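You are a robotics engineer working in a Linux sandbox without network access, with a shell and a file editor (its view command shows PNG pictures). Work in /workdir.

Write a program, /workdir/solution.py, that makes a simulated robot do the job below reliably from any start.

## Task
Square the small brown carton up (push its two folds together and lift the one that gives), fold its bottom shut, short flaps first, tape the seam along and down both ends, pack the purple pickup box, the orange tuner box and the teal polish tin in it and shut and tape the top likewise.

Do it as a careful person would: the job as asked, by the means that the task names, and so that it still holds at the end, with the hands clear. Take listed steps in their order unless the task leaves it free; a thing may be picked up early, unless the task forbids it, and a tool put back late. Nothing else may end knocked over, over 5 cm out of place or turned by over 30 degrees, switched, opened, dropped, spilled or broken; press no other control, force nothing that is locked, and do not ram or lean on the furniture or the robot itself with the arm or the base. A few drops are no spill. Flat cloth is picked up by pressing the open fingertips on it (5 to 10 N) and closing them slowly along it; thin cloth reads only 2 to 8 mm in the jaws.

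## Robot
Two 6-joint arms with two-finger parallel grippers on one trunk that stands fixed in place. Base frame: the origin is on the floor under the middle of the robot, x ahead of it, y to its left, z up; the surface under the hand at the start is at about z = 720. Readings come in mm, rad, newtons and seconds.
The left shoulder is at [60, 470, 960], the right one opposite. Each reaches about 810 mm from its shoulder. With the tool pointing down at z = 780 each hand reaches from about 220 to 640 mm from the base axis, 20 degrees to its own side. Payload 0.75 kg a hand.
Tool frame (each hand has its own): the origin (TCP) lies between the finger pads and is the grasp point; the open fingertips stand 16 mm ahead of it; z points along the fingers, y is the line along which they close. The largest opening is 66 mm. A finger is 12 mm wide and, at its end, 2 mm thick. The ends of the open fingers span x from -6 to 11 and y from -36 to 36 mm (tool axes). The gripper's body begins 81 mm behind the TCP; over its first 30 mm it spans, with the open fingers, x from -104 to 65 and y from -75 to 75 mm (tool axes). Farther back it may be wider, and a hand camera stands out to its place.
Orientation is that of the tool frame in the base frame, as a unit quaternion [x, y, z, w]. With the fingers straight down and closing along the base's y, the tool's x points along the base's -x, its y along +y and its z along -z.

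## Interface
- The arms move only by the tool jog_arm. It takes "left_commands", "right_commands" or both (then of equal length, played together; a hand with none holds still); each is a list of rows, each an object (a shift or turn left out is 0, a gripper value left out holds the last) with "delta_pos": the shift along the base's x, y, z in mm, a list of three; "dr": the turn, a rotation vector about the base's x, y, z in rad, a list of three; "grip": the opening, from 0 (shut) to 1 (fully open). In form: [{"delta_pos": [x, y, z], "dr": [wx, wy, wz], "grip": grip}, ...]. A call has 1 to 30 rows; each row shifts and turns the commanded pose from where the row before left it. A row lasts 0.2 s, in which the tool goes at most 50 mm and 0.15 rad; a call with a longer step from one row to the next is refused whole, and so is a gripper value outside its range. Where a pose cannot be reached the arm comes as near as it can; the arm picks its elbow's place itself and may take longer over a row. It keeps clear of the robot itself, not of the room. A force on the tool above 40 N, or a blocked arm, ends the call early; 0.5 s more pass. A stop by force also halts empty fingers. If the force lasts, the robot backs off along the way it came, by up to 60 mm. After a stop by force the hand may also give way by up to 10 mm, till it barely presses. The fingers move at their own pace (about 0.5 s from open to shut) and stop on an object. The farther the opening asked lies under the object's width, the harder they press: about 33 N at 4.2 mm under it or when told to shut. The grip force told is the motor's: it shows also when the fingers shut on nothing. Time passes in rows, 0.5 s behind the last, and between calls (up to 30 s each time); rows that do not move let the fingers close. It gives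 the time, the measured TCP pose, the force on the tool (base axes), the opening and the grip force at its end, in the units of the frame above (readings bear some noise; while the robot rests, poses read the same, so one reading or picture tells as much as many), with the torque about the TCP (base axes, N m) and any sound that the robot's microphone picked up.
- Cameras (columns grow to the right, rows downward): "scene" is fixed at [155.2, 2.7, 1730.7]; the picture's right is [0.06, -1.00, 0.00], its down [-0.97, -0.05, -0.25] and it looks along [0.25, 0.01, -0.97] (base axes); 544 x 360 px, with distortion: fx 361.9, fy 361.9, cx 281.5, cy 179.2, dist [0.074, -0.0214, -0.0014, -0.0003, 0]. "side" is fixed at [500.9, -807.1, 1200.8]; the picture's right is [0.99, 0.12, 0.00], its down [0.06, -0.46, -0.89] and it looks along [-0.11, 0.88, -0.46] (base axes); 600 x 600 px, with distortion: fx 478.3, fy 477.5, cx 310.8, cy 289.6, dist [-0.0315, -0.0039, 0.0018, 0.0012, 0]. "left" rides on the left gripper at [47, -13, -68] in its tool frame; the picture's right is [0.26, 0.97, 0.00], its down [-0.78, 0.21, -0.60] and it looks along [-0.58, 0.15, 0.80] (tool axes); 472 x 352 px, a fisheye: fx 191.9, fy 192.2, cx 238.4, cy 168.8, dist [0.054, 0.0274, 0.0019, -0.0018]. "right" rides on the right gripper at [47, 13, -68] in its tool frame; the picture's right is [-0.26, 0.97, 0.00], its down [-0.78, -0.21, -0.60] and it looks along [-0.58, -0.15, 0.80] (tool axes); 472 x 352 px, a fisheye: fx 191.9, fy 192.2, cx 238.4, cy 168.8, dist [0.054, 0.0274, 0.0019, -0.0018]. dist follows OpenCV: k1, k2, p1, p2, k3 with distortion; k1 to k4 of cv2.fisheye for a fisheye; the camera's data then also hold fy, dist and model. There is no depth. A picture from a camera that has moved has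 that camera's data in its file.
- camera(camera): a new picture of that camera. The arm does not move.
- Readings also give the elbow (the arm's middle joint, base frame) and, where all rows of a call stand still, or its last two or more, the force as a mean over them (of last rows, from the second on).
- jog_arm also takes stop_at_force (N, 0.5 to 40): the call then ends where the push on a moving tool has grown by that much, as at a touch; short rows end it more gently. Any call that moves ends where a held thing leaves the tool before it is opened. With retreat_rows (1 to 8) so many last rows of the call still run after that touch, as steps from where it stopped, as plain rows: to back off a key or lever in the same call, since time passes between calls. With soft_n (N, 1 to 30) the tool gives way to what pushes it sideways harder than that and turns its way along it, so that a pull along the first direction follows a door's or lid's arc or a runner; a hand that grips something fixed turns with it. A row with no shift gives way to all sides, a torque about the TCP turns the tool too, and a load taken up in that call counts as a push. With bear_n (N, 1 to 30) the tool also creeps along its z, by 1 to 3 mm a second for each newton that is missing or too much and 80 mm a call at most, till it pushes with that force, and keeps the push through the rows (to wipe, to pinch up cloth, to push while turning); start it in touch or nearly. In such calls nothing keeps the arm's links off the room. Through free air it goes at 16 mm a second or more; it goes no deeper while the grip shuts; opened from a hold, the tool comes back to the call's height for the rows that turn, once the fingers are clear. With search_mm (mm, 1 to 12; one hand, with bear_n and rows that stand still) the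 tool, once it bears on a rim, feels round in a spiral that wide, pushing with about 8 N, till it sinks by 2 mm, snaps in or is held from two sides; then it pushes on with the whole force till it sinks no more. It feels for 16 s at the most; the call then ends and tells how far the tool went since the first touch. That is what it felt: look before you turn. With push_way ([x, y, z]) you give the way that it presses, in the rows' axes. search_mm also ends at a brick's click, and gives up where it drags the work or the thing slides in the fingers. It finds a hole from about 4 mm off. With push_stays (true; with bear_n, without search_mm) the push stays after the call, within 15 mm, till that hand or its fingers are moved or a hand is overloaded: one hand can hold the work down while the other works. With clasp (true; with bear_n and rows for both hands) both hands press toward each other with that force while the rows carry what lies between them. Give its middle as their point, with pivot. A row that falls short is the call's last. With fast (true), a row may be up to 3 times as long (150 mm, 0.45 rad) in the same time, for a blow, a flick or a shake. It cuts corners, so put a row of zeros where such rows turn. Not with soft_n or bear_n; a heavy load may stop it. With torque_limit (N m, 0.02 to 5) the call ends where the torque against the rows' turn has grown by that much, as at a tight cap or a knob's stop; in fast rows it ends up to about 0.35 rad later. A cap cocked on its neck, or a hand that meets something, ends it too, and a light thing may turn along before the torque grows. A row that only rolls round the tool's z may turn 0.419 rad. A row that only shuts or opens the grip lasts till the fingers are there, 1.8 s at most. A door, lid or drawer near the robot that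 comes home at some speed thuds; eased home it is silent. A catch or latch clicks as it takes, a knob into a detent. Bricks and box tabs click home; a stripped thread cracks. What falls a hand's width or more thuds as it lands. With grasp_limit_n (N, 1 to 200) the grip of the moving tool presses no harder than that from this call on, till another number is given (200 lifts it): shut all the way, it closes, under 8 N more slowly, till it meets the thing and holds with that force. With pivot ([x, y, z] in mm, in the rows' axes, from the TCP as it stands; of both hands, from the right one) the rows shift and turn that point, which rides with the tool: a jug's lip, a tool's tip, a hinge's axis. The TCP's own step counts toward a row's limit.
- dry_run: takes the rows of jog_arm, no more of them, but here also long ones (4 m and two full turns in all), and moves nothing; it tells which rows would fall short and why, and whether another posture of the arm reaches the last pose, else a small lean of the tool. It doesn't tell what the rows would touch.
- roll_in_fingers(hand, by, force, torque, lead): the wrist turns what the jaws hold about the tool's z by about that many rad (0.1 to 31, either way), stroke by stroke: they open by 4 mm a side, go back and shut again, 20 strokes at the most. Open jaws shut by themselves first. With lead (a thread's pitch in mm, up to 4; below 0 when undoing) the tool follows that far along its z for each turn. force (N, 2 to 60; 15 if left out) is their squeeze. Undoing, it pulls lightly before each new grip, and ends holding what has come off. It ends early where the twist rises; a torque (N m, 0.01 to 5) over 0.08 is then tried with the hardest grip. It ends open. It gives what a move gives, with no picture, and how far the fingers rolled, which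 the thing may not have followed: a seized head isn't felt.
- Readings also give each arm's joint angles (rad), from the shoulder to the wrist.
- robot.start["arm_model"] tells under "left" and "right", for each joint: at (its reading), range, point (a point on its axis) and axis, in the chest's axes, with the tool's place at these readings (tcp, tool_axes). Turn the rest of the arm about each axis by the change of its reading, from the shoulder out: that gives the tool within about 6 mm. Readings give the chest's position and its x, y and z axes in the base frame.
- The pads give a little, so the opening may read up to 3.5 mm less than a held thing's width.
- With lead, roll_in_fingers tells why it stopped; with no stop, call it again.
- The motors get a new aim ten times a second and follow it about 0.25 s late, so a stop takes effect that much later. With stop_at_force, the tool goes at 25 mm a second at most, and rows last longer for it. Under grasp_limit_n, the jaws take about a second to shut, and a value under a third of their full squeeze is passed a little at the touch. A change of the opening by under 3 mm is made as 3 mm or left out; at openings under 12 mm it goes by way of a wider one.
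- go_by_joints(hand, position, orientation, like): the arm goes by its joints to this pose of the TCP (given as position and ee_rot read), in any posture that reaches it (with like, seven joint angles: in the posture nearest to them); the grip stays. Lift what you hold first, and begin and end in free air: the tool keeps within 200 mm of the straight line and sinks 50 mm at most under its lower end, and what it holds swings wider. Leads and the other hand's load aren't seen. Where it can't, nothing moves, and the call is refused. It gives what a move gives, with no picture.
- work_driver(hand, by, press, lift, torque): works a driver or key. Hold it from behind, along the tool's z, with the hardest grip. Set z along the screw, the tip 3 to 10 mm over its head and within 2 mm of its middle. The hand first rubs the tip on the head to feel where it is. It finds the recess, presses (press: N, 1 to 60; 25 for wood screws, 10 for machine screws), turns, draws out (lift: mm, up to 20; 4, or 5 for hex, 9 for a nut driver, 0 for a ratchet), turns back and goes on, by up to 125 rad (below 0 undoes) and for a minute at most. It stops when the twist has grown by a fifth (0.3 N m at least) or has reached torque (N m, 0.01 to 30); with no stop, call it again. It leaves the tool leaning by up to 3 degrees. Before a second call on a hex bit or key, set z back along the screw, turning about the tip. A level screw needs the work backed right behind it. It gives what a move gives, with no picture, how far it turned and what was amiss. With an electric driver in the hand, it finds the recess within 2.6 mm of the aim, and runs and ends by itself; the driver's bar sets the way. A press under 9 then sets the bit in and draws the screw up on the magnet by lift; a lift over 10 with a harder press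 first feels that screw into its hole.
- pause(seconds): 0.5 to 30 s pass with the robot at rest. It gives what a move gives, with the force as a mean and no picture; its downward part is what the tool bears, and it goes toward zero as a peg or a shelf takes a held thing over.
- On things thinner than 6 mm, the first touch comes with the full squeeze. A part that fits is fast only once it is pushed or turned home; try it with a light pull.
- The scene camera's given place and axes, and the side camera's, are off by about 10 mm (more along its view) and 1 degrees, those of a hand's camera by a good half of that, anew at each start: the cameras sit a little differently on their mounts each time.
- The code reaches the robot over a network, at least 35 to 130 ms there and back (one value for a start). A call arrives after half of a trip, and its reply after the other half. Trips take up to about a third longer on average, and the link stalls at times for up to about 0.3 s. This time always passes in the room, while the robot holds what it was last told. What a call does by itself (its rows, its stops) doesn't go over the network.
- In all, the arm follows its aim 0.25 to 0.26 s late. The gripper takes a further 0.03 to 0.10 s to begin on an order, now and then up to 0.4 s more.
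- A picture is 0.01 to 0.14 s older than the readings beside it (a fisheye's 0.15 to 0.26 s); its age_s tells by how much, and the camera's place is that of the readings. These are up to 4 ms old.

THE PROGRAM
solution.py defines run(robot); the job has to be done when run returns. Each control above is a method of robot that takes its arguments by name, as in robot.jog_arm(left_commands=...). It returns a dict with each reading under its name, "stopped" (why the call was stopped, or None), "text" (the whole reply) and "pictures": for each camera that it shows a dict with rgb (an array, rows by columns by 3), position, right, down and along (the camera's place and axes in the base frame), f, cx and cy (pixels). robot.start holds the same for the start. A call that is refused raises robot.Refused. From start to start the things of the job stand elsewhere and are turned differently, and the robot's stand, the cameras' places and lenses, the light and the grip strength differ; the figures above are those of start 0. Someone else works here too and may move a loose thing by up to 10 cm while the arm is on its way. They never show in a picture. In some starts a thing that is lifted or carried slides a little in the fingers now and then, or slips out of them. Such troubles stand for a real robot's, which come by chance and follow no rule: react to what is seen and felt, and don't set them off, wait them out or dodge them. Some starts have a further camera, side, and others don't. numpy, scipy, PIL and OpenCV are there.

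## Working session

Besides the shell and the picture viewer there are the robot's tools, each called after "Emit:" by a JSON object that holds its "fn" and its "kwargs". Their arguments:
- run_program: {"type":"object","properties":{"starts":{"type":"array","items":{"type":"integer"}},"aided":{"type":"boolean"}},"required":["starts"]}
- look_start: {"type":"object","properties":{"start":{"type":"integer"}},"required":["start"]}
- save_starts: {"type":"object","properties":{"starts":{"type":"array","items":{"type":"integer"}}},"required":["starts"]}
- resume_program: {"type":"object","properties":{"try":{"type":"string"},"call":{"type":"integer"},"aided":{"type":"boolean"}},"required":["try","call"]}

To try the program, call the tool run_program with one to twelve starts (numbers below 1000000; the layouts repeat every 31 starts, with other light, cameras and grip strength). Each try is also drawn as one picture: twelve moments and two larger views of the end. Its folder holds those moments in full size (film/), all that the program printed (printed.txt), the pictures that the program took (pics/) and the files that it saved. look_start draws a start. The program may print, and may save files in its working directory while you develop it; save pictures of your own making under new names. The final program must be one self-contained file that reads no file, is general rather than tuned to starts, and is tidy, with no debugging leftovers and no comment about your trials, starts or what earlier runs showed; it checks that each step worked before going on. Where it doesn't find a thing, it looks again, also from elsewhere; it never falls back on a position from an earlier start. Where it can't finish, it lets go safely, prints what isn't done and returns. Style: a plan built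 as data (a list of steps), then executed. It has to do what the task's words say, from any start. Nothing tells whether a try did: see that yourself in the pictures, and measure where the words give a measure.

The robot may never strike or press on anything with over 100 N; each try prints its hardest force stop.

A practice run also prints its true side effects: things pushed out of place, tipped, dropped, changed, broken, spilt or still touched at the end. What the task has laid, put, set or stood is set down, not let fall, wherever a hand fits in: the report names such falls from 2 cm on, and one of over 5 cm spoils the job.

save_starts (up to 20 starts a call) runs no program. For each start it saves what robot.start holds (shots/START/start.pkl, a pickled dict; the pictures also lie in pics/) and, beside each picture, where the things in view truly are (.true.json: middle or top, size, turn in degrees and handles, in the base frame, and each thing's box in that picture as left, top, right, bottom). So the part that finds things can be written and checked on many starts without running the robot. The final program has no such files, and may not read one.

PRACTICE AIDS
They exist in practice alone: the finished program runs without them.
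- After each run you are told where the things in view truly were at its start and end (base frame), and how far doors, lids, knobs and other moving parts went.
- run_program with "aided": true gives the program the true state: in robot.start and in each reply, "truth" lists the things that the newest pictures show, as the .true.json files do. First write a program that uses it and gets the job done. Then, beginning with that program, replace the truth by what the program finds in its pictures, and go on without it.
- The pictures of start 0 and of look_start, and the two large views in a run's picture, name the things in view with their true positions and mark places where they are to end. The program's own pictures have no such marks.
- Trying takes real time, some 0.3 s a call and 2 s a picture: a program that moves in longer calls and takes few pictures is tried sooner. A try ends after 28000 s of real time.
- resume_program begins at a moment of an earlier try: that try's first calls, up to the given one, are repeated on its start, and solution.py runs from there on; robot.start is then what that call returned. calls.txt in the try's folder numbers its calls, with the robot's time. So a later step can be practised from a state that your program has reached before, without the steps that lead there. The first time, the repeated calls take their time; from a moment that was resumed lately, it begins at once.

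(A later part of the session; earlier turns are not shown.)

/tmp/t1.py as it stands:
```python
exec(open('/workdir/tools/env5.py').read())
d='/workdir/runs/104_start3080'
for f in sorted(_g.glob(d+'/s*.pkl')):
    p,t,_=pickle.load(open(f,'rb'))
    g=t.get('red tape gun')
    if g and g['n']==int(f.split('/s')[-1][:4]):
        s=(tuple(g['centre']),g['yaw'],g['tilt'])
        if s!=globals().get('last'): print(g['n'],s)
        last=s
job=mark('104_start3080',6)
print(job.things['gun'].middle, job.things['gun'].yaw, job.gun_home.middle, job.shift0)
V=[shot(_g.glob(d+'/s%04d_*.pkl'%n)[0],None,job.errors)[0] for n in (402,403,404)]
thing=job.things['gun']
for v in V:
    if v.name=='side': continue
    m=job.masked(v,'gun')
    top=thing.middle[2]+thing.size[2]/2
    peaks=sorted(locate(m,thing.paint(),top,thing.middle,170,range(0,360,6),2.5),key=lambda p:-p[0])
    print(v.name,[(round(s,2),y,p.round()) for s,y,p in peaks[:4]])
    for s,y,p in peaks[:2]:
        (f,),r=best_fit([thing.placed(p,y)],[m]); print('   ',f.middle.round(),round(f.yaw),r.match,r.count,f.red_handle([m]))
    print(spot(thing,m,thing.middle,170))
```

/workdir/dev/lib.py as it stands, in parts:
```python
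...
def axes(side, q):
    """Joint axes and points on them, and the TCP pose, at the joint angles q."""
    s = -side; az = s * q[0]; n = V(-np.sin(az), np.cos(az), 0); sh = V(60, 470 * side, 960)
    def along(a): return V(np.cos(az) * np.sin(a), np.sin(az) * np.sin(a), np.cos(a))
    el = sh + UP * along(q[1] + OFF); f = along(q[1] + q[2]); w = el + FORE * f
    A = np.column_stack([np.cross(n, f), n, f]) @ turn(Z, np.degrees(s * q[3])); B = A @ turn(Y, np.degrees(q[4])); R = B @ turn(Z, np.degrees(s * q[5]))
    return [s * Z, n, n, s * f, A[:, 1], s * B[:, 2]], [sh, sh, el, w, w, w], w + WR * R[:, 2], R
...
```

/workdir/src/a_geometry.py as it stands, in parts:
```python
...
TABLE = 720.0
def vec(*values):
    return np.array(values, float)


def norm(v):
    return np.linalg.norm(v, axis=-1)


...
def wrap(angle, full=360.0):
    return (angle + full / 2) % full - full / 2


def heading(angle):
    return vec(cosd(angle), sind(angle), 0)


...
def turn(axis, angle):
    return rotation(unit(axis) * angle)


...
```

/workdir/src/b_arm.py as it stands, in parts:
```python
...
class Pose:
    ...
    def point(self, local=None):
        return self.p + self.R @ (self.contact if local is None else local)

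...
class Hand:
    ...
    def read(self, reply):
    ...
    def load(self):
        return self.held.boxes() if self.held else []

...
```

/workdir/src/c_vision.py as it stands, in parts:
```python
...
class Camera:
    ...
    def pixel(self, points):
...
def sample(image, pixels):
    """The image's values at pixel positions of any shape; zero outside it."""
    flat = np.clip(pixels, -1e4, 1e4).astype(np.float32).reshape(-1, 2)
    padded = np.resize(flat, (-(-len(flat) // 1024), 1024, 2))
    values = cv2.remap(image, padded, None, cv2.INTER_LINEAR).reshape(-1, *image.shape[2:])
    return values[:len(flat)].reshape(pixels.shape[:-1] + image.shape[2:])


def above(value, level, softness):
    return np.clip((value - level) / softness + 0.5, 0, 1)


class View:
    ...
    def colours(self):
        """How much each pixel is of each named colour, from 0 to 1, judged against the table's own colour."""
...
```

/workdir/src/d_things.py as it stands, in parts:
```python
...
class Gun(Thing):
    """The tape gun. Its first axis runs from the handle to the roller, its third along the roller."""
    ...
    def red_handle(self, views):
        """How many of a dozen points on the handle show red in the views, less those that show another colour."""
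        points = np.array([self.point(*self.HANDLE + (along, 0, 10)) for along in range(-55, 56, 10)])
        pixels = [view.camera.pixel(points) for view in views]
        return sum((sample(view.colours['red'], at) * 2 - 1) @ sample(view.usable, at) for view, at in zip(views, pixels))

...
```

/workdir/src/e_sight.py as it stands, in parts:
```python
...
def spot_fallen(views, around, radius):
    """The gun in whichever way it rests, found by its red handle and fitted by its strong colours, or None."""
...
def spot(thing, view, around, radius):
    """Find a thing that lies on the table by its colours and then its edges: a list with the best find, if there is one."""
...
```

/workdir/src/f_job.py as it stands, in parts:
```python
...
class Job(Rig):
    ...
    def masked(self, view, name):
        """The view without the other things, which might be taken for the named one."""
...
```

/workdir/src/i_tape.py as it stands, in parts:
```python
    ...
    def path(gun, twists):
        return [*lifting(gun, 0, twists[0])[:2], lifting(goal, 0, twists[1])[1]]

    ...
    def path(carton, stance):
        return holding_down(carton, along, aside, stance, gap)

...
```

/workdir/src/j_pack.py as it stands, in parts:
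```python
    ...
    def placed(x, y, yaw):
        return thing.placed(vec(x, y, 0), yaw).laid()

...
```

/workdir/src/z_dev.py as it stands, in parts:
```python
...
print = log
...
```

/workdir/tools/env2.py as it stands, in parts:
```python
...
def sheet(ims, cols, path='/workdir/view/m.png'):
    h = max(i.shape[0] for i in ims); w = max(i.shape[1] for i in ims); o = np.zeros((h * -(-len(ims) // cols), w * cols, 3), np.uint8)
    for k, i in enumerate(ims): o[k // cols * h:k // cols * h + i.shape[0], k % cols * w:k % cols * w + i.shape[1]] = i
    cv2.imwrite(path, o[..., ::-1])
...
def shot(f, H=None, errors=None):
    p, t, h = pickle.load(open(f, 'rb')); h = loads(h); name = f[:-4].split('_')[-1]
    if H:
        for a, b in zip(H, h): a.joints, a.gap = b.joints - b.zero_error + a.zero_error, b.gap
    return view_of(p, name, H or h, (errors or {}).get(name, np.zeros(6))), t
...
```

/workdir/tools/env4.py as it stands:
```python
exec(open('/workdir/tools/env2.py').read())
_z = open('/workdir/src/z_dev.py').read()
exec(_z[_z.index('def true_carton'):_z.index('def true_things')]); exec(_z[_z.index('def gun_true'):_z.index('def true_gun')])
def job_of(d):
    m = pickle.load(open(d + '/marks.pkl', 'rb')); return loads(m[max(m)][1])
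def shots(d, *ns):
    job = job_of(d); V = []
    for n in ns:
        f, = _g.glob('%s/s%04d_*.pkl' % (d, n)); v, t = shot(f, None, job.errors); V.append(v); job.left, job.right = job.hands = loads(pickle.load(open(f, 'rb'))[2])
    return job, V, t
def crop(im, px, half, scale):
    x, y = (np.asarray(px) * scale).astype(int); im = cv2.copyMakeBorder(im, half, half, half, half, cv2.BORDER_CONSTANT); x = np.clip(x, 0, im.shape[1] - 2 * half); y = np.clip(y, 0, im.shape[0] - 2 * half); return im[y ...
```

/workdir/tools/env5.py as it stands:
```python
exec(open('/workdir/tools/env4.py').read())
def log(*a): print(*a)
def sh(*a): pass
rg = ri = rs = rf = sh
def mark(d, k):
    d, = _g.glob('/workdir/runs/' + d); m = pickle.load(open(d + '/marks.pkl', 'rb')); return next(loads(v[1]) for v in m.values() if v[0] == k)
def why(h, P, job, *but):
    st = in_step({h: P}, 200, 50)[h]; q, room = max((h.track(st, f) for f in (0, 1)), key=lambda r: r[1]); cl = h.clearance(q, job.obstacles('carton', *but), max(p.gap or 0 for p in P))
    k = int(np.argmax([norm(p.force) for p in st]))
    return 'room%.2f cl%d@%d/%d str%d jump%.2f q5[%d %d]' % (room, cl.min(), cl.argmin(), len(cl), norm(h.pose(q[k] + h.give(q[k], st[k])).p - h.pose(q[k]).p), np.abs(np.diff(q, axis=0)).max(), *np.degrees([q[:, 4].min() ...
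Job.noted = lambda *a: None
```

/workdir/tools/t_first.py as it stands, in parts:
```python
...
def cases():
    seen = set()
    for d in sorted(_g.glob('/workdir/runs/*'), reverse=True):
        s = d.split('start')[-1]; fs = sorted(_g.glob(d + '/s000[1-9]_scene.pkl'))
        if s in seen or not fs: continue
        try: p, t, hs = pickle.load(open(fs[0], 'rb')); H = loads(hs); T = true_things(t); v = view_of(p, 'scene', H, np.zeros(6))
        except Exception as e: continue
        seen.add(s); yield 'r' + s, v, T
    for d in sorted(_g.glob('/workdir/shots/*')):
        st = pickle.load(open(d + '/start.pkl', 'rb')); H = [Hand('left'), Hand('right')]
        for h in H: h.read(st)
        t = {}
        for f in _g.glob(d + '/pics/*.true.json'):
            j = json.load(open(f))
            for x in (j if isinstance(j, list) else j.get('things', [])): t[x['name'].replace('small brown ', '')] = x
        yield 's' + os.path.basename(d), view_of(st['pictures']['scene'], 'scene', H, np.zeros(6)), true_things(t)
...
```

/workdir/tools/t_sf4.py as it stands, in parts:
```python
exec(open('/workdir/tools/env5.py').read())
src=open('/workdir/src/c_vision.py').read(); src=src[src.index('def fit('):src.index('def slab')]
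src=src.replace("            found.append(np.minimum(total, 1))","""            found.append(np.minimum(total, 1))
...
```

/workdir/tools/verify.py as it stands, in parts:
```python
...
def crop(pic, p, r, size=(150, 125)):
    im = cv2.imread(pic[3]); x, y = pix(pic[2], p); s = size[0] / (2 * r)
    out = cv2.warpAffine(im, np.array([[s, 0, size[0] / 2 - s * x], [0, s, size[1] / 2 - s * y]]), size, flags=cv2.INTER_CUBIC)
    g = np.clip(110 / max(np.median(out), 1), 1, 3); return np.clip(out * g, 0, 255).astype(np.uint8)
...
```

```bash
cd /workdir && sed -i "s/job=mark('104_start3080',6)/job=mark('104_start3080',7)/" /tmp/t1.py && OMP_NUM_THREADS=1 python3 /tmp/t1.py | tail -n +14; sed -n 135,160p src/d_things.py; grep -n "def locate" -A32 src/c_vision.py; grep -n "class View" -A50 src/c_vision.py
```

```text
[ 382.5 -447.8  749. ] 21.600982450267058 [ 382.5 -447.8  749. ] [3.7 5.5 0. ]
scene [(np.float32(0.72), 12, array([ 385., -428.,  778.])), (np.float32(0.68), 18, array([ 385., -423.,  778.])), (np.float32(0.55), 6, array([ 385., -428.,  778.])), (np.float32(0.52), 24, array([ 385., -413.,  778.]))]
    [ 388. -439.  749.] 23 0.8043611984465296 89 -6.681505
    [ 388. -439.  749.] 23 0.8119646511399755 89 -7.047397
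[]
right [(np.float32(0.48), 24, array([ 390., -448.,  778.])), (np.float32(0.42), 18, array([ 393., -453.,  778.])), (np.float32(0.39), 30, array([ 388., -438.,  778.])), (np.float32(0.28), 198, array([ 243., -540.,  778.]))]
    [ 393. -447.  749.] 23 0.714987109941982 64 2.4625335
    [ 393. -447.  749.] 23 0.7051004463123326 64 2.4571328
[]
        return [self.middle + part @ self.axes.T for part in parts]

    def paint(self):
        return [('red', disc(*self.ROLL[:2], 36)), ('red', slab(*self.HANDLE[:2], 130, 26))]

    def outline(self, eye):
        hub = Outline.of_drum(self.point(*self.ROLL + 23.5 * Z), self.axes, 36.6, 0, eye)
        return (Outline.of_drum(self.point(*self.ROLL), self.axes, 54, 47, eye) + Outline(hub.edges[:16], hub.faces[:0])
                + Outline.of_drum(self.point(*self.ROLLER), self.axes, 12, 49, eye)
                + Outline.of_rounded(Box(self.point(*self.HANDLE), self.axes, vec(127, 19, 30)), eye))


@dataclass
class Carton(Thing):
    """Its axes run along the front wall, from front to back and to the bottom end. Shear is the angle at its folds.

    Bends holds how far the flaps are folded in: by end (top, bottom) and by wall (front, right, back, left)."""
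    shear: float
    bends: np.ndarray
    tape: bool = False

    @property
    def slant(self):
        return self.axes @ vec(cosd(self.shear), sind(self.shear), 0)

    @property
237:def locate(view, paint, z, around, radius, yaws, cell=3.0):
238-    """For each yaw: how well and where, at the height z, the patches of colour stand out from what is round them."""
239-    reach = np.arange(-70, 71) * cell
240-    u, v = np.meshgrid(reach, reach)
241-    half = int(max(np.hypot(u, v)[shape(u, v) < 15].max() for _, shape in paint) / cell) + 1
242-    u, v = np.meshgrid(*[np.arange(-half, half + 1) * cell] * 2)
243-    x, y = np.meshgrid(*[np.arange(-int(radius / cell) - half, int(radius / cell) + half + 1) * cell] * 2)
244-    pixels = view.camera.pixel(at_height(around, z) + x[..., None] * X + y[..., None] * Y)
245-    maps = {name: (sample(view.colours[name], pixels) - 0.15) * sample(view.usable, pixels) for name, _ in paint}
246-    peaks = []
247-    for yaw in yaws:
248-        score = 0
249-        for name, shape in paint:
250-            d = shape(u * cosd(yaw) + v * sind(yaw), v * cosd(yaw) - u * sind(yaw))
251-            inside, ring = d < 0, (d > 2) & (d < 15)
252-            kernel = (inside / inside.sum() - ring / ring.sum()) / len(paint)
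253-            score = score + cv2.matchTemplate(maps[name], kernel.astype(np.float32), cv2.TM_CCORR)
254-        row, column = np.unravel_index(score.argmax(), score.shape)
255-        peaks.append((score[row, column], yaw, at_height(around, z) + vec(x[0, column + half], y[row + half, 0], 0)))
256-    return peaks
68:class View:
69-    """A picture with its camera, and which of its pixels are not taken up by the robot."""
70-
71-    def __init__(self, picture):
72-        self.given = self.camera = Camera.of(picture)
73-        self.rgb, self.hand, self.told = picture['rgb'], None, None
74-        red, green, blue = np.log(cv2.GaussianBlur(self.rgb.astype(np.float32), (0, 0), 0.7) + 6).transpose(2, 0, 1)
75-        self.tone, self.redness, self.yellowness = (red + green + blue) / 3, red - green, green - blue
76-        self.marks = np.dstack([self.tone, 2.0 * self.yellowness - 2.4 * self.redness, 0.5 * (red - blue)])
77-        self.usable = np.zeros(self.tone.shape, np.float32)
78-        self.usable[3:-3, 3:-3] = 1
79-        if self.camera.fisheye:
80-            rows, columns = np.indices(self.tone.shape)
81-            self.usable *= np.hypot(columns - self.camera.centre[0], rows - self.camera.centre[1]) < 226
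82-
83-    def leave_out(self, points, margin=3):
84-        """Ignore the pixels covered by the convex body with these corners."""
85-        pairs = (points[:, None] + points[None]).reshape(-1, 3) / 2
86-        ahead = pairs[unit(pairs - self.camera.place) @ self.camera.axes[:, 2] > 0.15]
87-        if len(ahead):
88-            hull = cv2.convexHull(np.round(self.camera.pixel(ahead)).astype(np.int32))
89-            cv2.fillPoly(self.usable, [hull], 0)
90-            cv2.polylines(self.usable, [hull], True, 0, 2 * margin + 1)
91-
92-    @cached_property
93-    def colours(self):
94-        """How much each pixel is of each named colour, from 0 to 1, judged against the table's own colour."""
95-        x, y = np.meshgrid(np.arange(220, 590, 8.0), np.arange(-600, 380, 8.0))
96-        pixels = self.camera.pixel(np.dstack([x, y, np.full_like(x, TABLE)]))
97-        planes = np.dstack([self.tone, self.redness, self.yellowness])
98-        seen = sample(planes, pixels)[sample(self.usable, pixels) > 0.99]
99-        seen = seen if len(seen) > 50 else planes[self.usable > 0]
100-        tone, redness, yellowness = np.median(seen, axis=0)
101-        r, y = (self.redness - redness) / (redness + yellowness), (self.yellowness - yellowness) / (redness + yellowness)
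102-        hue = np.degrees(np.arctan2(self.yellowness, self.redness) - np.percentile(np.arctan2(seen[:, 2], seen[:, 1]), 36))
103-        maps = {'card': above(hue, 3.8, 4) * above(r + y, -0.45, 0.2) * above(-hue, -25, 5),
104-                'purple': above(-y, 0.65, 0.3) * above(r, -0.45, 0.2),
105-                'orange': above(r + y, 0.55, 0.4) * above(y, 0.2, 0.2),
106-                'red': above(r, 0.55, 0.3) * above(-y, -0.3, 0.3),
107-                'white': above(-r - y, 0.35, 0.2) * above(self.tone - tone, 0.4, 0.2),
108-                'grey': above(-r - y, 0.25, 0.3)}
109-        maps['any'] = np.max(list(maps.values()), axis=0)
110-        weakest = np.log(self.rgb.min(2) + 6.0)
111-        maps['pale'] = above(weakest - cv2.GaussianBlur(weakest, (0, 0), 4), 0.08, 0.16)
112-        return {name: share.astype(np.float32) for name, share in maps.items()}
113-
114-    def edge_strength(self, pixels, normals, offsets):
115-        """How much like an edge the picture is, from 0 to 1, at the offsets across each piece of outline."""
116-        along = normals[..., ::-1] * (1, -1)
117-        grid = pixels[:, None] + normals[:, None] * offsets[:, None]
118-        change = sum(sample(self.marks, grid + (along * a + normals * 0.8)[:, None])
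```

```bash
cd /workdir && cat >> /tmp/t1.py <<'EOF'
ims=[]
for v in (V[0],V[2]):
    g=thing.placed(vec(390,-441,749),23)
    pts=np.array([g.point(*g.HANDLE+(a,0,10)) for a in range(-55,56,10)]); px=v.camera.pixel(pts)
    x, y = np.meshgrid(np.arange(220, 590, 8.0), np.arange(-600, 380, 8.0)); P=v.camera.pixel(np.dstack([x,y,np.full_like(x,TABLE)]))
    seen=sample(np.dstack([v.tone,v.redness,v.yellowness]),P)[sample(v.usable,P)>0.99]; t,r,yy=np.median(seen,0)
    print(v.name,'table',t,r,yy); print(' r',((sample(v.redness,px)-r)/(r+yy)*100).round(),' y',((sample(v.yellowness,px)-yy)/(r+yy)*100).round(), sample(v.rgb.astype(np.float32),px).round()[::3].tolist())
    c=px.mean(0); ims+= [crop(cv2.resize(v.rgb,None,fx=4,fy=4),c,200,4), crop(cv2.resize(np.dstack([(v.colours['red']*255).astype(np.uint8)]*3),None,fx=4,fy=4),c,200,4)]
sheet(ims,4)
EOF
OMP_NUM_THREADS=1 python3 /tmp/t1.py | tail -4; grep -n "red_handle\|'red'" src/*.py | cut -c1-170
```

```text
scene table 4.6653166 0.36699814 0.41078076
 r [26. 28. 30. 31. 33. 35. 38. 42. 45. 48. 49. 52.]  y [-50. -49. -50. -49. -48. -48. -48. -47. -46. -46. -45. -42.] [[225.0, 126.0, 124.0], [231.0, 124.0, 121.0], [228.0, 116.0, 111.0], [225.0, 105.0, 100.0]]
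right table 4.9344244 0.3506307 0.41138327
 r [88. 87. 86. 84. 83. 83. 78. 80. 77. 72. 69. 73.]  y [-13. -12. -14. -13. -12. -10.  -8.  -7.  -3.  -4.   1.  -3.] [[231.0, 81.0, 59.0], [240.0, 86.0, 62.0], [243.0, 91.0, 63.0], [241.0, 92.0, 62.0]]
src/c_vision.py:106:                'red': above(r, 0.55, 0.3) * above(-y, -0.3, 0.3),
src/d_things.py:116:    def red_handle(self, views):
src/d_things.py:120:        return sum((sample(view.colours['red'], at) * 2 - 1) @ sample(view.usable, at) for view, at in zip(views, pixels))
src/d_things.py:123:        best = max(sorted(range(-180, 180, 2), key=abs), key=lambda angle: self.swivelled(angle).red_handle(views))
src/d_things.py:138:        return [('red', disc(*self.ROLL[:2], 36)), ('red', slab(*self.HANDLE[:2], 130, 26))]
src/e_sight.py:144:        peaks = locate(view, [('red', slab(0, 0, 105, 22))], TABLE + 38, around, radius, range(0, 180, 10), 4.0)
src/e_sight.py:152:    return gun if gun and gun.red_handle(views) > 5 else None
src/e_sight.py:209:        if result.match > max(0.3, needed - score) and (not isinstance(thing, Gun) or found.red_handle([view]) > 3):
src/i_tape.py:93:        job.look('gun', views) and job.things['gun'].red_handle(views) > 8)
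src/z_dev.py:24:            if old and 'centre' in t and not k.startswith(('carton', 'red')) and norm(vec(*t['centre']) - old['centre']) > 12 and not any(h.holds for h in
```

View /workdir/view/m.png

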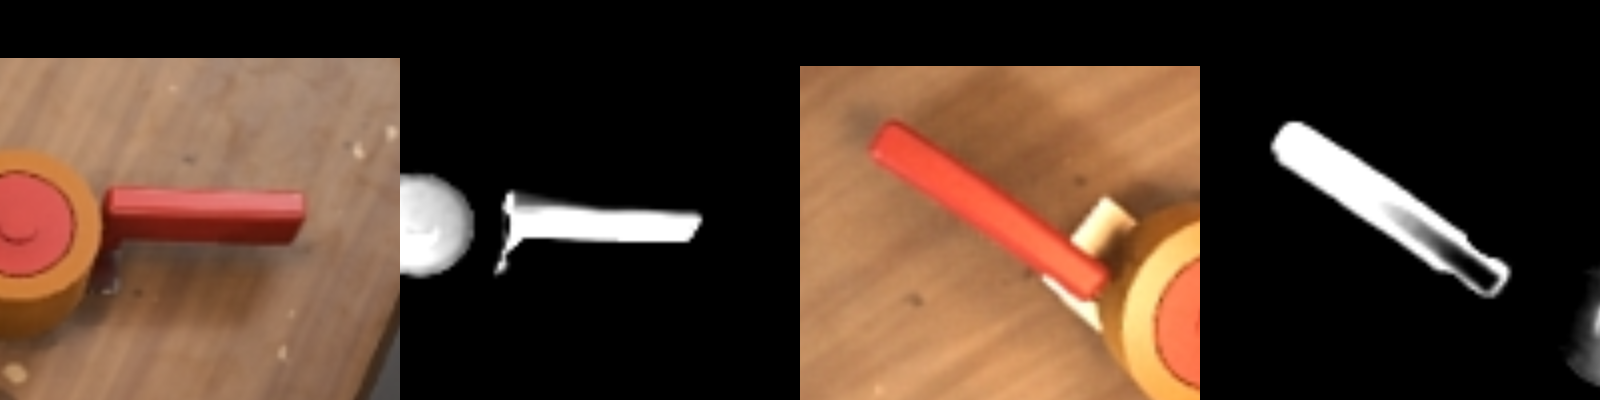

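```bash
cd /workdir && grep -n "def above" -A4 src/*.py; cat > /tmp/t2.py <<'EOF'
exec(open('/workdir/tools/env5.py').read())
import random
def ry(v):
    x, y = np.meshgrid(np.arange(220, 590, 8.0), np.arange(-600, 380, 8.0)); P=v.camera.pixel(np.dstack([x,y,np.full_like(x,TABLE)]))
    planes=np.dstack([v.tone,v.redness,v.yellowness]); seen=sample(planes,P)[sample(v.usable,P)>0.99]; seen = seen if len(seen) > 50 else planes[v.usable > 0]; t,r,yy=np.median(seen,0)
    return (v.redness-r)/(r+yy),(v.yellowness-yy)/(r+yy)
rows=[]
dirs=sorted(_g.glob('/workdir/runs/09[7-9]_*')+_g.glob('/workdir/runs/10[0-4]_*'))
for d in dirs:
    try: job=job_of(d)
    except Exception as e: continue
    if not hasattr(job,'shift0'): continue
    fs=[]
    for f in sorted(_g.glob(d+'/s*_scene.pkl')+_g.glob(d+'/s*_right.pkl')):
        n=int(f.split('/s')[-1][:4])
        if n<47: continue
        fs.append((n,f))
    lg=open(d+'/log.txt').read()
    ns=[int(m) for m in re.findall(r'^(\d+) +look gun m\S+ n\d+ err',lg,re.M)]
    for n,f in fs:
        if not any(0<=k-n<=2 for k in ns): continue
        v,t=shot(f,None,job.errors); g=t.get('red tape gun')
        if not g or g['tilt']>2 or g['n']<n-2: continue
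        gun=Gun(vec(*g['centre'])+job.shift0,turn(Z,g['yaw']))
        pts=np.array([gun.point(*gun.HANDLE+(a,0,10)) for a in range(-55,56,10)]); px=v.camera.pixel(pts); ok=sample(v.usable,px)>0.99
        if ok.sum()<6: continue
        r,y=ry(v); hub=v.camera.pixel(np.array([gun.point(*gun.ROLL+heading(a)*22+Z*23) for a in range(0,360,30)])); rim=v.camera.pixel(np.array([gun.point(*gun.ROLL+heading(a)*46+Z*23) for a in range(0,360,30)]))
        rows.append((d[-14:],n,v.name,*[np.median(sample(q,p)[sample(v.usable,p)>0.99]) if (sample(v.usable,p)>0.99).sum()>3 else np.nan for p in (px,hub,rim) for q in (r,y)]))
pickle.dump(rows,open('/tmp/rows.pkl','wb'))
A=np.array([r[3:] for r in rows],float)*100; names=np.array([r[2] for r in rows])
for nm in ('scene','right'):
    B=A[names==nm]; print(nm,len(B))
    for k,l in enumerate(('handle','hub','rim')):
        r,y=B[:,2*k],B[:,2*k+1]
        print(' ',l,'r',np.nanpercentile(r,(0,1,5,50,95,99,100)).round(),'y',np.nanpercentile(y,(0,1,5,50,95,99,100)).round(),'r-y',np.nanpercentile(r-y,(0,1,5,50,95,99,100)).round())
EOF
time OMP_NUM_THREADS=1 python3 /tmp/t2.py 2>&1 | tail -12
```

```text
src/c_vision.py:64:def above(value, level, softness):
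src/c_vision.py-65-    return np.clip((value - level) / softness + 0.5, 0, 1)
src/c_vision.py-66-
src/c_vision.py-67-
src/c_vision.py-68-class View:
scene 232
  handle r [ 22.  25.  32.  83. 110. 116. 119.] y [-60. -59. -51. -36. -23. -19. -19.] r-y [ 67.  72.  81. 117. 137. 152. 159.]
  hub r [ 40.  46.  66.  94. 110. 126. 128.] y [-55. -54. -46. -32. -18. -17. -15.] r-y [ 87.  93. 105. 124. 148. 163. 170.]
  rim r [ 4.  6. 12. 18. 23. 26. 27.] y [ 7. 11. 24. 54. 71. 75. 80.] r-y [-53. -52. -50. -36. -10.  -4.  -3.]
right 390
  handle r [ 50.  60.  72.  98. 131. 141. 146.] y [-43. -38. -32. -19.  -4.  -2.  -1.] r-y [ 57.  70.  80. 117. 159. 172. 175.]
  hub r [ 39.  55.  65.  91. 124. 129. 136.] y [-24. -22. -16.  -4.   1.   3.  19.] r-y [ 40.  54.  66.  95. 136. 150. 153.]
  rim r [-14.  -3.  12.  21.  29.  31.  35.] y [ 36.  42.  46.  70. 102. 108. 108.] r-y [-83. -79. -74. -50. -33. -28. -26.]
real	0m7.298s
user	0m5.372s
sys	0m1.115s
```

```bash
cd /workdir && cat > /tmp/t3.py <<'EOF'
import sys
mode=sys.argv[1]
exec(open('/workdir/tools/env5.py').read())
if mode=='new':
    s=open('/workdir/src/c_vision.py').read().replace("'red': above(r, 0.55, 0.3) * above(-y, -0.3, 0.3)","'red': above(r - y, 0.6, 0.3) * above(r, 0.15, 0.15)")
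    exec(s)
rows=pickle.load(open('/tmp/rows.pkl','rb')); out={}
for d,n,name,*_ in rows:
    d,=_g.glob('/workdir/runs/*'+d)
    job=job_of(d); v,t=shot('%s/s%04d_%s.pkl'%(d,n,name),None,job.errors); g=t['red tape gun']
    gun=Gun(vec(*g['centre'])+job.shift0,turn(Z,g['yaw']))
    job.things={k:x for k,x in job.things.items() if k in('board',)}; job.left.holds=job.right.holds=None
    f=spot(gun,job.masked(v,'gun'),gun.middle+vec(20,-15,0),170)
    out[d[-14:],n,name]=(norm((f[0].middle-gun.middle)[:2]),wrap(f[0].yaw-gun.yaw),f[0].red_handle([v])) if f else None
pickle.dump(out,open('/tmp/spot_%s.pkl'%mode,'wb'))
for nm in('scene','right'):
    o=[x for k,x in out.items() if k[2]==nm]; ok=[x for x in o if x]
    print(mode,nm,len(o),'none',len(o)-len(ok),'wrong',sum(x[0]>20 or abs(x[1])>8 for x in ok),'err',np.percentile([x[0] for x in ok],(50,90,99)).round(1),'handle',np.percentile([x[2] for x in ok],(1,5,50)).round(1))
EOF
(OMP_NUM_THREADS=1 timeout 570 python3 /tmp/t3.py old > /tmp/o_old.txt 2>&1 &  OMP_NUM_THREADS=1 timeout 570 python3 /tmp/t3.py new > /tmp/o_new.txt 2>&1; wait); cat /tmp/o_old.txt /tmp/o_new.txt
```

```text
Traceback (most recent call last):
  File "/tmp/t3.py", line 9, in <module>
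    d,=_g.glob('/workdir/runs/*'+d)
    ^^
ValueError: not enough values to unpack (expected 1, got 0)
Traceback (most recent call last):
  File "/tmp/t3.py", line 9, in <module>
    d,=_g.glob('/workdir/runs/*'+d)
    ^^
ValueError: not enough values to unpack (expected 1, got 0)
```

```bash
cd /workdir && sed -i "s#d,=_g.glob('/workdir/runs/\*'+d)#d='/workdir/runs/'+d.split('/')[-1]#" /tmp/t3.py && (OMP_NUM_THREADS=1 timeout 570 python3 /tmp/t3.py old > /tmp/o_old.txt 2>&1 &  OMP_NUM_THREADS=1 timeout 570 python3 /tmp/t3.py new > /tmp/o_new.txt 2>&1; wait); cat /tmp/o_old.txt /tmp/o_new.txt
```

```text
old scene 232 none 26 wrong 6 err [ 4.7  6.4 26.2] handle [ 4.8  6.7 12. ]
old right 390 none 4 wrong 1 err [ 4.1  8.  15.2] handle [ 5.3  7.  12. ]
new scene 232 none 0 wrong 2 err [4.7 6.3 8.1] handle [ 7.9  9.7 12. ]
new right 390 none 4 wrong 0 err [ 4.1  8.1 14.8] handle [ 4.7  6.1 12. ]
```

```bash
cd /workdir && python3 - <<'EOF'
import pickle
for m in ('old','new'):
    o=pickle.load(open('/tmp/spot_%s.pkl'%m,'rb'))
    print(m,[(k,[round(float(a),1) for a in x]) for k,x in o.items() if x and (x[0]>20 or abs(x[1])>8)], [k for k,x in o.items() if not x and k[2]=='right'])
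EOF
sed -i "s/^if mode=='new':/if mode!='old':/; s/\"'red': above(r - y, 0.6, 0.3) \* above(r, 0.15, 0.15)\")/{'new':\"'red': above(r - y, 0.6, 0.3) * above(r, 0.15, 0.15)\",'a':\"'red': above(r - y, 0.52, 0.3) * above(r, 0.15, 0.15)\",'b':\"'red': above(r - y * (y < 0), 0.58, 0.3) * above(r, 0.15, 0.15) * above(-y, -0.3, 0.3)\"}[mode])/" /tmp/t3.py; (OMP_NUM_THREADS=1 timeout 570 python3 /tmp/t3.py a > /tmp/o_a.txt 2>&1 &  OMP_NUM_THREADS=1 timeout 570 python3 /tmp/t3.py b > /tmp/o_b.txt 2>&1; wait); cat /tmp/o_a.txt /tmp/o_b.txt; cat src/k_fallen.py
```

```text
old [(('/099_start3057', 433, 'scene'), [26.1, 1.3, 12.0]), (('/099_start3057', 533, 'scene'), [26.2, 2.3, 11.9]), (('/099_start3057', 918, 'scene'), [26.7, 2.6, 11.4]), (('/099_start3057', 1017, 'scene'), [27.1, 2.3, 11.5]), (('/102_start3071', 533, 'right'), [21.2, -1.2, 10.0]), (('/102_start3095', 442, 'scene'), [25.8, 0.1, 9.0]), (('/102_start3095', 876, 'scene'), [23.6, -1.0, 5.6])] [('/099_start3022', 400, 'right'), ('/099_start3022', 782, 'right'), ('/099_start3022', 881, 'right'), ('/102_start3073', 299, 'right')]
new [(('/102_start3095', 442, 'scene'), [11.8, -8.7, 10.3]), (('/102_start3095', 876, 'scene'), [11.9, -8.9, 10.0])] [('/099_start3022', 400, 'right'), ('/099_start3022', 782, 'right'), ('/099_start3022', 881, 'right'), ('/102_start3073', 299, 'right')]
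a scene 232 none 0 wrong 2 err [4.7 6.3 8. ] handle [ 8.   9.7 12. ]
a right 390 none 2 wrong 0 err [ 4.1  8.1 15.6] handle [ 6.  7. 12.]
b scene 232 none 0 wrong 0 err [4.7 6.4 8.1] handle [ 8.   9.7 12. ]
b right 390 none 4 wrong 0 err [ 4.1  8.1 14.8] handle [ 5.5  6.8 12. ]


# ---------------------------------------------------------------------------------------------------------------------
# Recovering the gun after it has slipped out of the hand
# ---------------------------------------------------------------------------------------------------------------------
GUN_LOOKOUTS = [(480, 650, 1060, 0, 20, 0), (480, 400, 1060, 0, 20, 0), (280, 400, 1060, 0, 8, 0)]
FREE_SPOT, BUTT, HANGING = vec(445, -490, 0), vec(-112, -18, 0), 264

# Stages of laying the hanging gun down: its lean, how far its end has trailed, the height to spare and the hand's tilt.
LAYING = [(0, 0, 32, 25), (25, 12, 14, 25), (45, 15, 19, 20), (65, 15, 27, 10), (90, 15, 35, 0)]


def find_fallen_gun(job):
    hand = job.right
    job.park()
    views = job.views(hand, fixed=['scene'])
    for row in GUN_LOOKOUTS:
        job.go(hand, posture(hand, row))
        views += job.views(hand, fixed=())
    gun = spot_fallen([job.masked(view, 'gun') for view in views], vec(540, -500, 0), 380)
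    if not gun:
        raise Trouble('the gun is not to be seen')
    job.things['gun'] = gun
    rf(job, 'found')
    return gun


def easiest(job, paths, favour=0.02):
    """Bring the right hand to the start of the easiest of the paths, favouring the first ones. Gives the rest of it."""
    costs = [job.effort({job.right: path}, 'gun') + lack(600 - max(map(job.right.span, path)), 60) + k * favour
             for k, path in enumerate(paths)]
    path = paths[int(np.argmin(costs))]
    log('  easiest', round(min(costs), 2), path[1].p.round(), path[1].R[:, 2].round(2), max(map(job.right.span, path)))
    job.reach(job.right, path, 'gun')
    return path[1:]


def reaching_out(hand, point, yaws):
    """Poses at the point, turned to any of the yaws, with the fingers pointing more or less away from the shoulder."""
    across = np.cross(point - hand.shoulder, Z)
    return [Pose(point, turn(across, tilt) @ aim(yaw, 0)) for tilt in (0, 12, 24, 36) for yaw in yaws]


def topple(job, gun):
    """Tip the gun off its edge with a rising push: onto its side plate, unless that leads well away from the free spot."""
    hand, way = job.right, gun.axes[:, 2] * np.sign(gun.axes[:, 2] @ (FREE_SPOT - gun.middle) - 80)
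    poses = reaching_out(hand, at_height(gun.point(*Gun.ROLL), TABLE + 106), gun.yaw + np.arange(0, 360, 90))
    beside, *push = easiest(job, [[replace(pose + (way * ahead + Z * up), gap=0) for ahead, up in (
        (-55, 60), (-55, -30), (45, 25), (45, 60))] for pose in poses])
    job.settle({hand: beside}, speed=70)
    job.move({hand: push}, speed=50)


def haul(job, gun):
    """Slide the gun to the free spot by its handle or roller; rather by the nearer, as the other may lie on something."""
    hand, way = job.right, at_height(FREE_SPOT - gun.middle, 0)
    ends = sorted([(gun.point(-80, -18, 0), 0), (gun.point(137, -46, 0), -30)], key=lambda end: end[0][0])
    poses = [pose for point, askew in ends for pose in reaching_out(
        hand, at_height(point, TABLE + 31), azimuth(gun.axes @ heading(askew)) + vec(0, 180))]
    grip, end = easiest(job, [[replace(pose.back(90), gap=JAWS), pose, pose + way] for pose in poses], 0.05)
    job.settle({hand: grip}, speed=60)
    job.grasp(hand, 'gun', 10, 55)
    rf(job, 'hauling')
    job.move({hand: end}, speed=70)
    rf(job, 'hauled')
    job.let_go(hand, JAWS)
    job.things['gun'] = gun.placed(FREE_SPOT, gun.yaw)
    job.move({hand: end.back(90)}, speed=90)


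def lay_over(job, gun):
    """Lift the gun by the butt till it hangs, turn it, and lay it toward the robot with its roller's end trailing."""
    def path(roll):
        grip = Pose(at_height(gun.point(*BUTT), TABLE + (27 if upset else 35)), aim(yaw, 0, roll))
        up, last = grip.p + gun.axes[:, 0] * 110 + Z * (HANGING + 15), yaw + np.clip(wrap(-yaw), -162, 162)
        turning = [Pose(up, aim(angle, 0, roll)) for angle in np.linspace(yaw, last, 5)]
        laying = [Pose(FREE_SPOT + heading(last) * (125 - HANGING * sind(lean) - trail)
                       + Z * (TABLE + HANGING * cosd(lean) + high), aim(last, tilt, roll))
                  for lean, trail, high, tilt in LAYING]
        return [replace(grip + Z * 90, gap=JAWS), grip, *turning, *laying]

    hand, upset = job.right, gun.axes[2, 2] < 0
    yaw = gun.yaw + 180 * upset
    grip, *way = easiest(job, [path(0), path(180)])
    job.settle({hand: grip}, speed=60)
    job.grasp(hand, 'gun', 14, 30, 15)
    rf(job, 'butt')
    job.move({hand: way[:-4]}, speed=70, spin=30)
    rf(job, 'hanging')
    job.move({hand: way[-4:]}, speed=60)
    rf(job, 'laid')
    job.let_go(hand, JAWS)
    job.things['gun'] = job.gun_home.placed(FREE_SPOT - 40 * X, 0)
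    job.shift({hand: Z * 90}, speed=90)


def recover_gun(job):
    """Bring the gun back to lying flat within easy reach, with its handle toward the robot."""
    for _ in range(7):
        gun = find_fallen_gun(job)
        ready = gun.axes[2, 2] > 0.5 and abs(gun.yaw) < 25
        if abs(gun.axes[2, 2]) < 0.5:
            topple(job, gun)
        elif norm((gun.middle - FREE_SPOT)[:2]) > (90 if ready else 45):
            haul(job, gun)
        elif not ready:
            lay_over(job, gun)
        else:
            job.gun_astray = False
            job.find_again('gun')
            return
    raise Trouble('the gun does not come to lie as it should')
```

```bash
cd /workdir && grep -l "spot_fallen" tools/* ; grep -c " fallen" runs/*/log.txt | grep -v ":0" | tr '\n' ' '; echo; cat $(grep -l "spot_fallen" tools/* | tail -1) | cut -c1-250
```

```text
tools/t_fall.py
runs/088_start80/log.txt:5 runs/088_start81/log.txt:3 runs/088_start83/log.txt:3 runs/088_start84/log.txt:3 runs/088_start85/log.txt:1 runs/088_start86/log.txt:3 runs/088_start87/log.txt:2 runs/088_start88/log.txt:2 runs/089_start80/log.txt:1 runs/089_start83/log.txt:1 runs/089_start85/log.txt:4 runs/089_start88/log.txt:1 runs/089_start89/log.txt:3 runs/090_start67/log.txt:3 runs/090_start77/log.txt:1 runs/092_start71/log.txt:1 runs/093_start95/log.txt:3 runs/094_start122/log.txt:3 runs/095_start128/log.txt:5 runs/095_start133/log.txt:1 runs/095_start136/log.txt:3 runs/095_start139/log.txt:3 runs/097_start3030/log.txt:4 runs/099_start3036/log.txt:5 runs/102_start3071/log.txt:3 runs/102_start3075/log.txt:5 runs/104_start3082/log.txt:3 
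exec(open('/workdir/tools/env5.py').read())
cases=[('087_start%d'%s,None) for s in (80,81,83,84,85,86,87)]+[('084_start71',812),('083_start54',509),('083_start56',438),('082_start49',991)]
for d,n in cases:
    d='/workdir/runs/'+d; job=job_of(d); fs=sorted(_g.glob(d+'/s0*.pkl')+_g.glob(d+'/s1*.pkl'))
    fs=fs[-5:] if n is None else [f for f in fs if int(os.path.basename(f)[1:5])>=n][:14]
    V=[]
    for f in fs:
        if 'side' in f or 'left' in f: continue
        v,t=shot(f,None,job.errors); V.append(v)
    g=t['red tape gun']; print(d[-11:], g['centre'], g['yaw'], g['tilt'], [v.name[0] for v in V][:5])
    t0=time.time(); r=spot_fallen(V[:4], vec(560,-520,0), 380); print('   t%.1f'%(time.time()-t0))
```

```bash
cd /workdir && cat > /tmp/t4.py <<'EOF'
import sys
mode=sys.argv[1]
exec(open('/workdir/tools/env5.py').read())
def log(*a): pass
if mode!='old':
    s=open('/workdir/src/c_vision.py').read().replace("'red': above(r, 0.55, 0.3) * above(-y, -0.3, 0.3)","'red': above(r - y, 0.52, 0.3) * above(r, 0.15, 0.15)")
    exec(s)
for L in sorted(_g.glob('/workdir/runs/09*/log.txt')+_g.glob('/workdir/runs/10*/log.txt')+_g.glob('/workdir/runs/089*/log.txt')):
    d=os.path.dirname(L); ns=[int(m) for m in re.findall(r'^(\d+) +fallen',open(L).read(),re.M)]
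    for n in ns:
        try: job=job_of(d)
        except Exception: continue
        fs=[f for f in sorted(_g.glob(d+'/s*.pkl')) if int(os.path.basename(f)[1:5])<=n][-5:]
        V=[]
        for f in fs: v,t=shot(f,None,job.errors); V.append(v)
        job.things={k:x for k,x in job.things.items() if k in('board',)}; job.left.holds=job.right.holds=None
        g=t.get('red tape gun')
        r=spot_fallen([job.masked(v,'gun') for v in V], vec(540,-500,0), 380)
        print(d[-13:],n,g and (g['centre'],g['yaw'],g['tilt']),'|',r and (np.r_[r.middle[:2],r.yaw,r.axes[2,1:]*10].round(), round(float(r.red_handle(V)))),flush=True)
EOF
(OMP_NUM_THREADS=1 timeout 570 python3 /tmp/t4.py old > /tmp/o_old.txt 2>&1 &  OMP_NUM_THREADS=1 timeout 570 python3 /tmp/t4.py new > /tmp/o_new.txt 2>&1; wait); paste -d' ' /tmp/o_old.txt <(cut -d'|' -f2 /tmp/o_new.txt) | sed 's/array//g; s/\.0//g; s/  */ /g; s/\.,/,/g' | cut -c1-170
```

```text
s/089_start80 85 ([396, -392, 748], 10, 174) | None None
s/089_start83 85 ([628, -387, 749], -71, 180) | None None
s/089_start85 86 ([336, -553, 749], -36, 0) | None None
s/089_start85 104 ([400, -578, 749], -4, 0) | (([ 400, -570, -4, 0, 10.]), 24) (([ 401, -570, -4, 0, 10.]), 24)
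s/089_start85 122 ([455, -587, 749], 29, 0) | (([ 453, -579, 30, 0, 10.]), 24) (([ 453, -579, 30, 0, 10.]), 24)
s/089_start85 140 ([446, -497, 749], 27, 0) | (([ 446, -489, 28, 0, 10.]), 24) (([ 444, -489, 28, 0, 10.]), 24)
s/089_start88 85 ([309, -406, 755], 46, 174) | None None
s/089_start89 85 ([430, -444, 747], -6, 174) | None None
s/089_start89 103 ([433, -488, 747], -5, 176) | (([ 448, -481, -3, 0, -10.]), 21) (([ 448, -481, -3, 0, -10.]), 22)
s/089_start89 128 ([396, -486, 749], 14, 0) | (([ 410, -475, 16, 0, 10.]), 5) (([ 408, -476, 16, 0, 10.]), 24)
s/090_start67 1002 ([314, -564, 749], -84, 0) | (([ 323, -558, -83, 0, 10.]), 36) (([ 323, -558, -83, 0, 10.]), 36)
s/090_start67 1023 ([426, -509, 749], -91, 0) | (([ 434, -503, -90, 0, 10.]), 36) (([ 433, -502, -90, 0, 10.]), 36)
s/090_start67 1048 ([407, -472, 749], 0, 0) | (([ 413, -466, 0, 0, 10.]), 36) (([ 413, -465, 1, 0, 10.]), 36)
s/090_start77 495 ([393, -493, 749], 21, 0) | (([ 389, -494, 20, 0, 10.]), 36) (([ 389, -495, 20, 0, 10.]), 36)
s/092_start71 307 ([391, -499, 749], 3, 0) | (([ 390, -497, 3, 0, 10.]), 36) (([ 389, -496, 3, 0, 10.]), 36)
s/093_start95 1004 ([590, -494, 749], 162, 180) | (([ 596, -486, 162, 0, -10.]), 18) (([ 597, -487, 162, 0, -10.]), 23)
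s/093_start95 1024 ([437, -497, 747], 165, 176) | (([ 446, -490, 166, 0, -10.]), 29) (([ 445, -489, 165, 0, -10.]), 30)
s/093_start95 1048 ([388, -477, 749], 0, 0) | (([ 394, -467, 0, 0, 10.]), 24) (([ 393, -468, 0, 0, 10.]), 24)
/094_start122 341 ([304, -700, 749], -19, 0) | (([ 315, -691, -19, 0, 10.]), 9) (([ 315, -689, -20, 0, 10.]), 36)
/094_start122 362 ([416, -588, 749], 14, 0) | (([ 425, -579, 13, 0, 10.]), 22) (([ 426, -579, 13, 0, 10.]), 39)
/094_start122 383 ([437, -497, 749], 12, 0) | (([ 446, -488, 13, 0, 10.]), 24) (([ 446, -490, 12, 0, 10.]), 38)
/095_start128 359 ([717, -478, 754], 120, 5) | (([ 714, -480, 121, 0, 10.]), 44) (([ 712, -480, 121, 0, 10.]), 44)
/095_start128 380 ([479, -481, 749], 134, 0) | (([ 475, -482, 134, 0, 10.]), 60) (([ 476, -483, 134, 0, 10.]), 60)
/095_start128 404 ([407, -471, 749], 1, 0) | (([ 402, -467, 0, 0, 10.]), 36) (([ 402, -467, 0, 0, 10.]), 36)
/095_start128 556 ([512, -369, 769], 0, 90) | (([ 506, -367, -1, -9, 0.]), 37) (([ 506, -367, -1, -9, 0.]), 37)
/095_start128 573 ([502, -493, 749], -15, 0) | (([ 498, -490, -16, 0, 10.]), 41) (([ 498, -490, -16, 0, 10.]), 41)
/095_start133 395 ([400, -482, 749], 16, 0) | (([ 398, -482, 16, 0, 10.]), 32) (([ 399, -482, 15, 0, 10.]), 36)
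/095_start136 896 ([330, -559, 749], -33, 0) | (([ 328, -555, -33, 0, 10.]), 33) (([ 328, -555, -33, 0, 10.]), 33)
/095_start136 917 ([411, -575, 749], 1, 0) | (([ 406, -572, 1, 0, 10.]), 37) (([ 406, -572, 1, 0, 10.]), 37)
/095_start136 938 ([449, -495, 749], 1, 0) | (([ 446, -494, 0, 0, 10.]), 37) (([ 446, -492, 0, 0, 10.]), 37)
/095_start139 480 ([398, -542, 749], 42, 0) | (([ 391, -544, 41, 0, 10.]), 36) (([ 392, -544, 41, 0, 10.]), 37)
/095_start139 500 ([450, -489, 749], 42, 0) | (([ 443, -491, 41, 0, 10.]), 43) (([ 443, -491, 41, 0, 10.]), 43)
/095_start139 523 ([412, -469, 749], 1, 0) | (([ 409, -470, 0, 0, 10.]), 36) (([ 409, -469, 0, 0, 10.]), 36)
097_start3030 543 ([548, -600, 749], 146, 180) | (([ 551, -596, 146, 0, -10.]), 10) (([ 551, -596, 146, 0, -10.]), 10)
097_start3030 563 ([446, -495, 749], 145, 180) | (([ 447, -490, 145, 0, -10.]), 21) (([ 447, -490, 145, 0, -10.]), 27)
097_start3030 591 ([441, -480, 749], -109, 0) | (([ 442, -477, -109, 0, 10.]), 36) (([ 442, -477, -109, 0, 10.]), 36)
097_start3030 614 ([413, -472, 750], 2, 3) | (([ 413, -465, 3, 0, 10.]), 33) (([ 413, -466, 1, 0, 10.]), 35)
099_start3036 945 ([333, -521, 749], -49, 0) | (([ 347, -512, -49, 0, 10.]), 32) (([ 348, -513, -49, 0, 10.]), 32)
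099_start3036 966 ([433, -498, 749], -49, 0) | (([ 446, -488, -49, 0, 10.]), 27) (([ 446, -488, -49, 0, 10.]), 30)
099_start3036 996 ([334, -569, 749], -74, 0) | (([ 348, -558, -74, 0, 10.]), 35) (([ 348, -559, -74, 0, 10.]), 36)
099_start3036 1017 ([433, -502, 749], -75, 0) | (([ 446, -494, -75, 0, 10.]), 33) (([ 447, -493, -75, 0, 10.]), 34)
099_start3036 1041 ([400, -475, 749], 0, 0) | (([ 413, -466, 0, 0, 10.]), 30) (([ 413, -466, 0, 0, 10.]), 32)
102_start3071 351 ([505, -505, 747], 115, 176) | (([ 513, -497, 116, 0, -10.]), 20) (([ 513, -497, 116, 0, -10.]), 27)
102_start3071 372 ([439, -492, 747], 116, 176) | (([ 449, -489, 117, 0, -10.]), 20) (([ 449, -489, 116, 0, -10.]), 24)
102_start3071 396 ([392, -480, 749], 0, 0) | (([ 401, -471, 0, 0, 10.]), 20) (([ 401, -471, 0, 0, 10.]), 36)
102_start3075 354 ([384, -498, 749], -27, 0) | (([ 395, -488, -27, 0, 10.]), 34) (([ 395, -488, -27, 0, 10.]), 35)
102_start3075 374 ([434, -497, 749], -29, 0) | (([ 446, -487, -29, 0, 10.]), 32) (([ 446, -487, -29, 0, 10.]), 35)
102_start3075 397 ([397, -475, 749], -1, 0) | (([ 409, -466, 0, 0, 10.]), 34) (([ 409, -466, 0, 0, 10.]), 35)
102_start3075 1002 ([387, -407, 749], -15, 0) | (([ 398, -397, -15, 0, 10.]), 30) (([ 398, -397, -15, 0, 10.]), 31)
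102_start3075 1022 ([433, -490, 749], -15, 0) | (([ 445, -480, -14, 0, 10.]), 34) (([ 444, -480, -14, 0, 10.]), 36)
104_start3082 896 ([550, -573, 748], 174, 178) | (([ 557, -566, 175, 0, -10.]), 19) (([ 555, -566, 175, 0, -10.]), 18)
104_start3082 917 ([445, -506, 747], 170, 176) | (([ 450, -501, 171, 0, -10.]), 29) (([ 450, -501, 171, 0, -10.]), 29)
104_start3082 941 ([398, -478, 749], 0, 0) | (([ 401, -472, 1, 0, 10.]), 34) (([ 401, -472, 1, 0, 10.]), 35)
```

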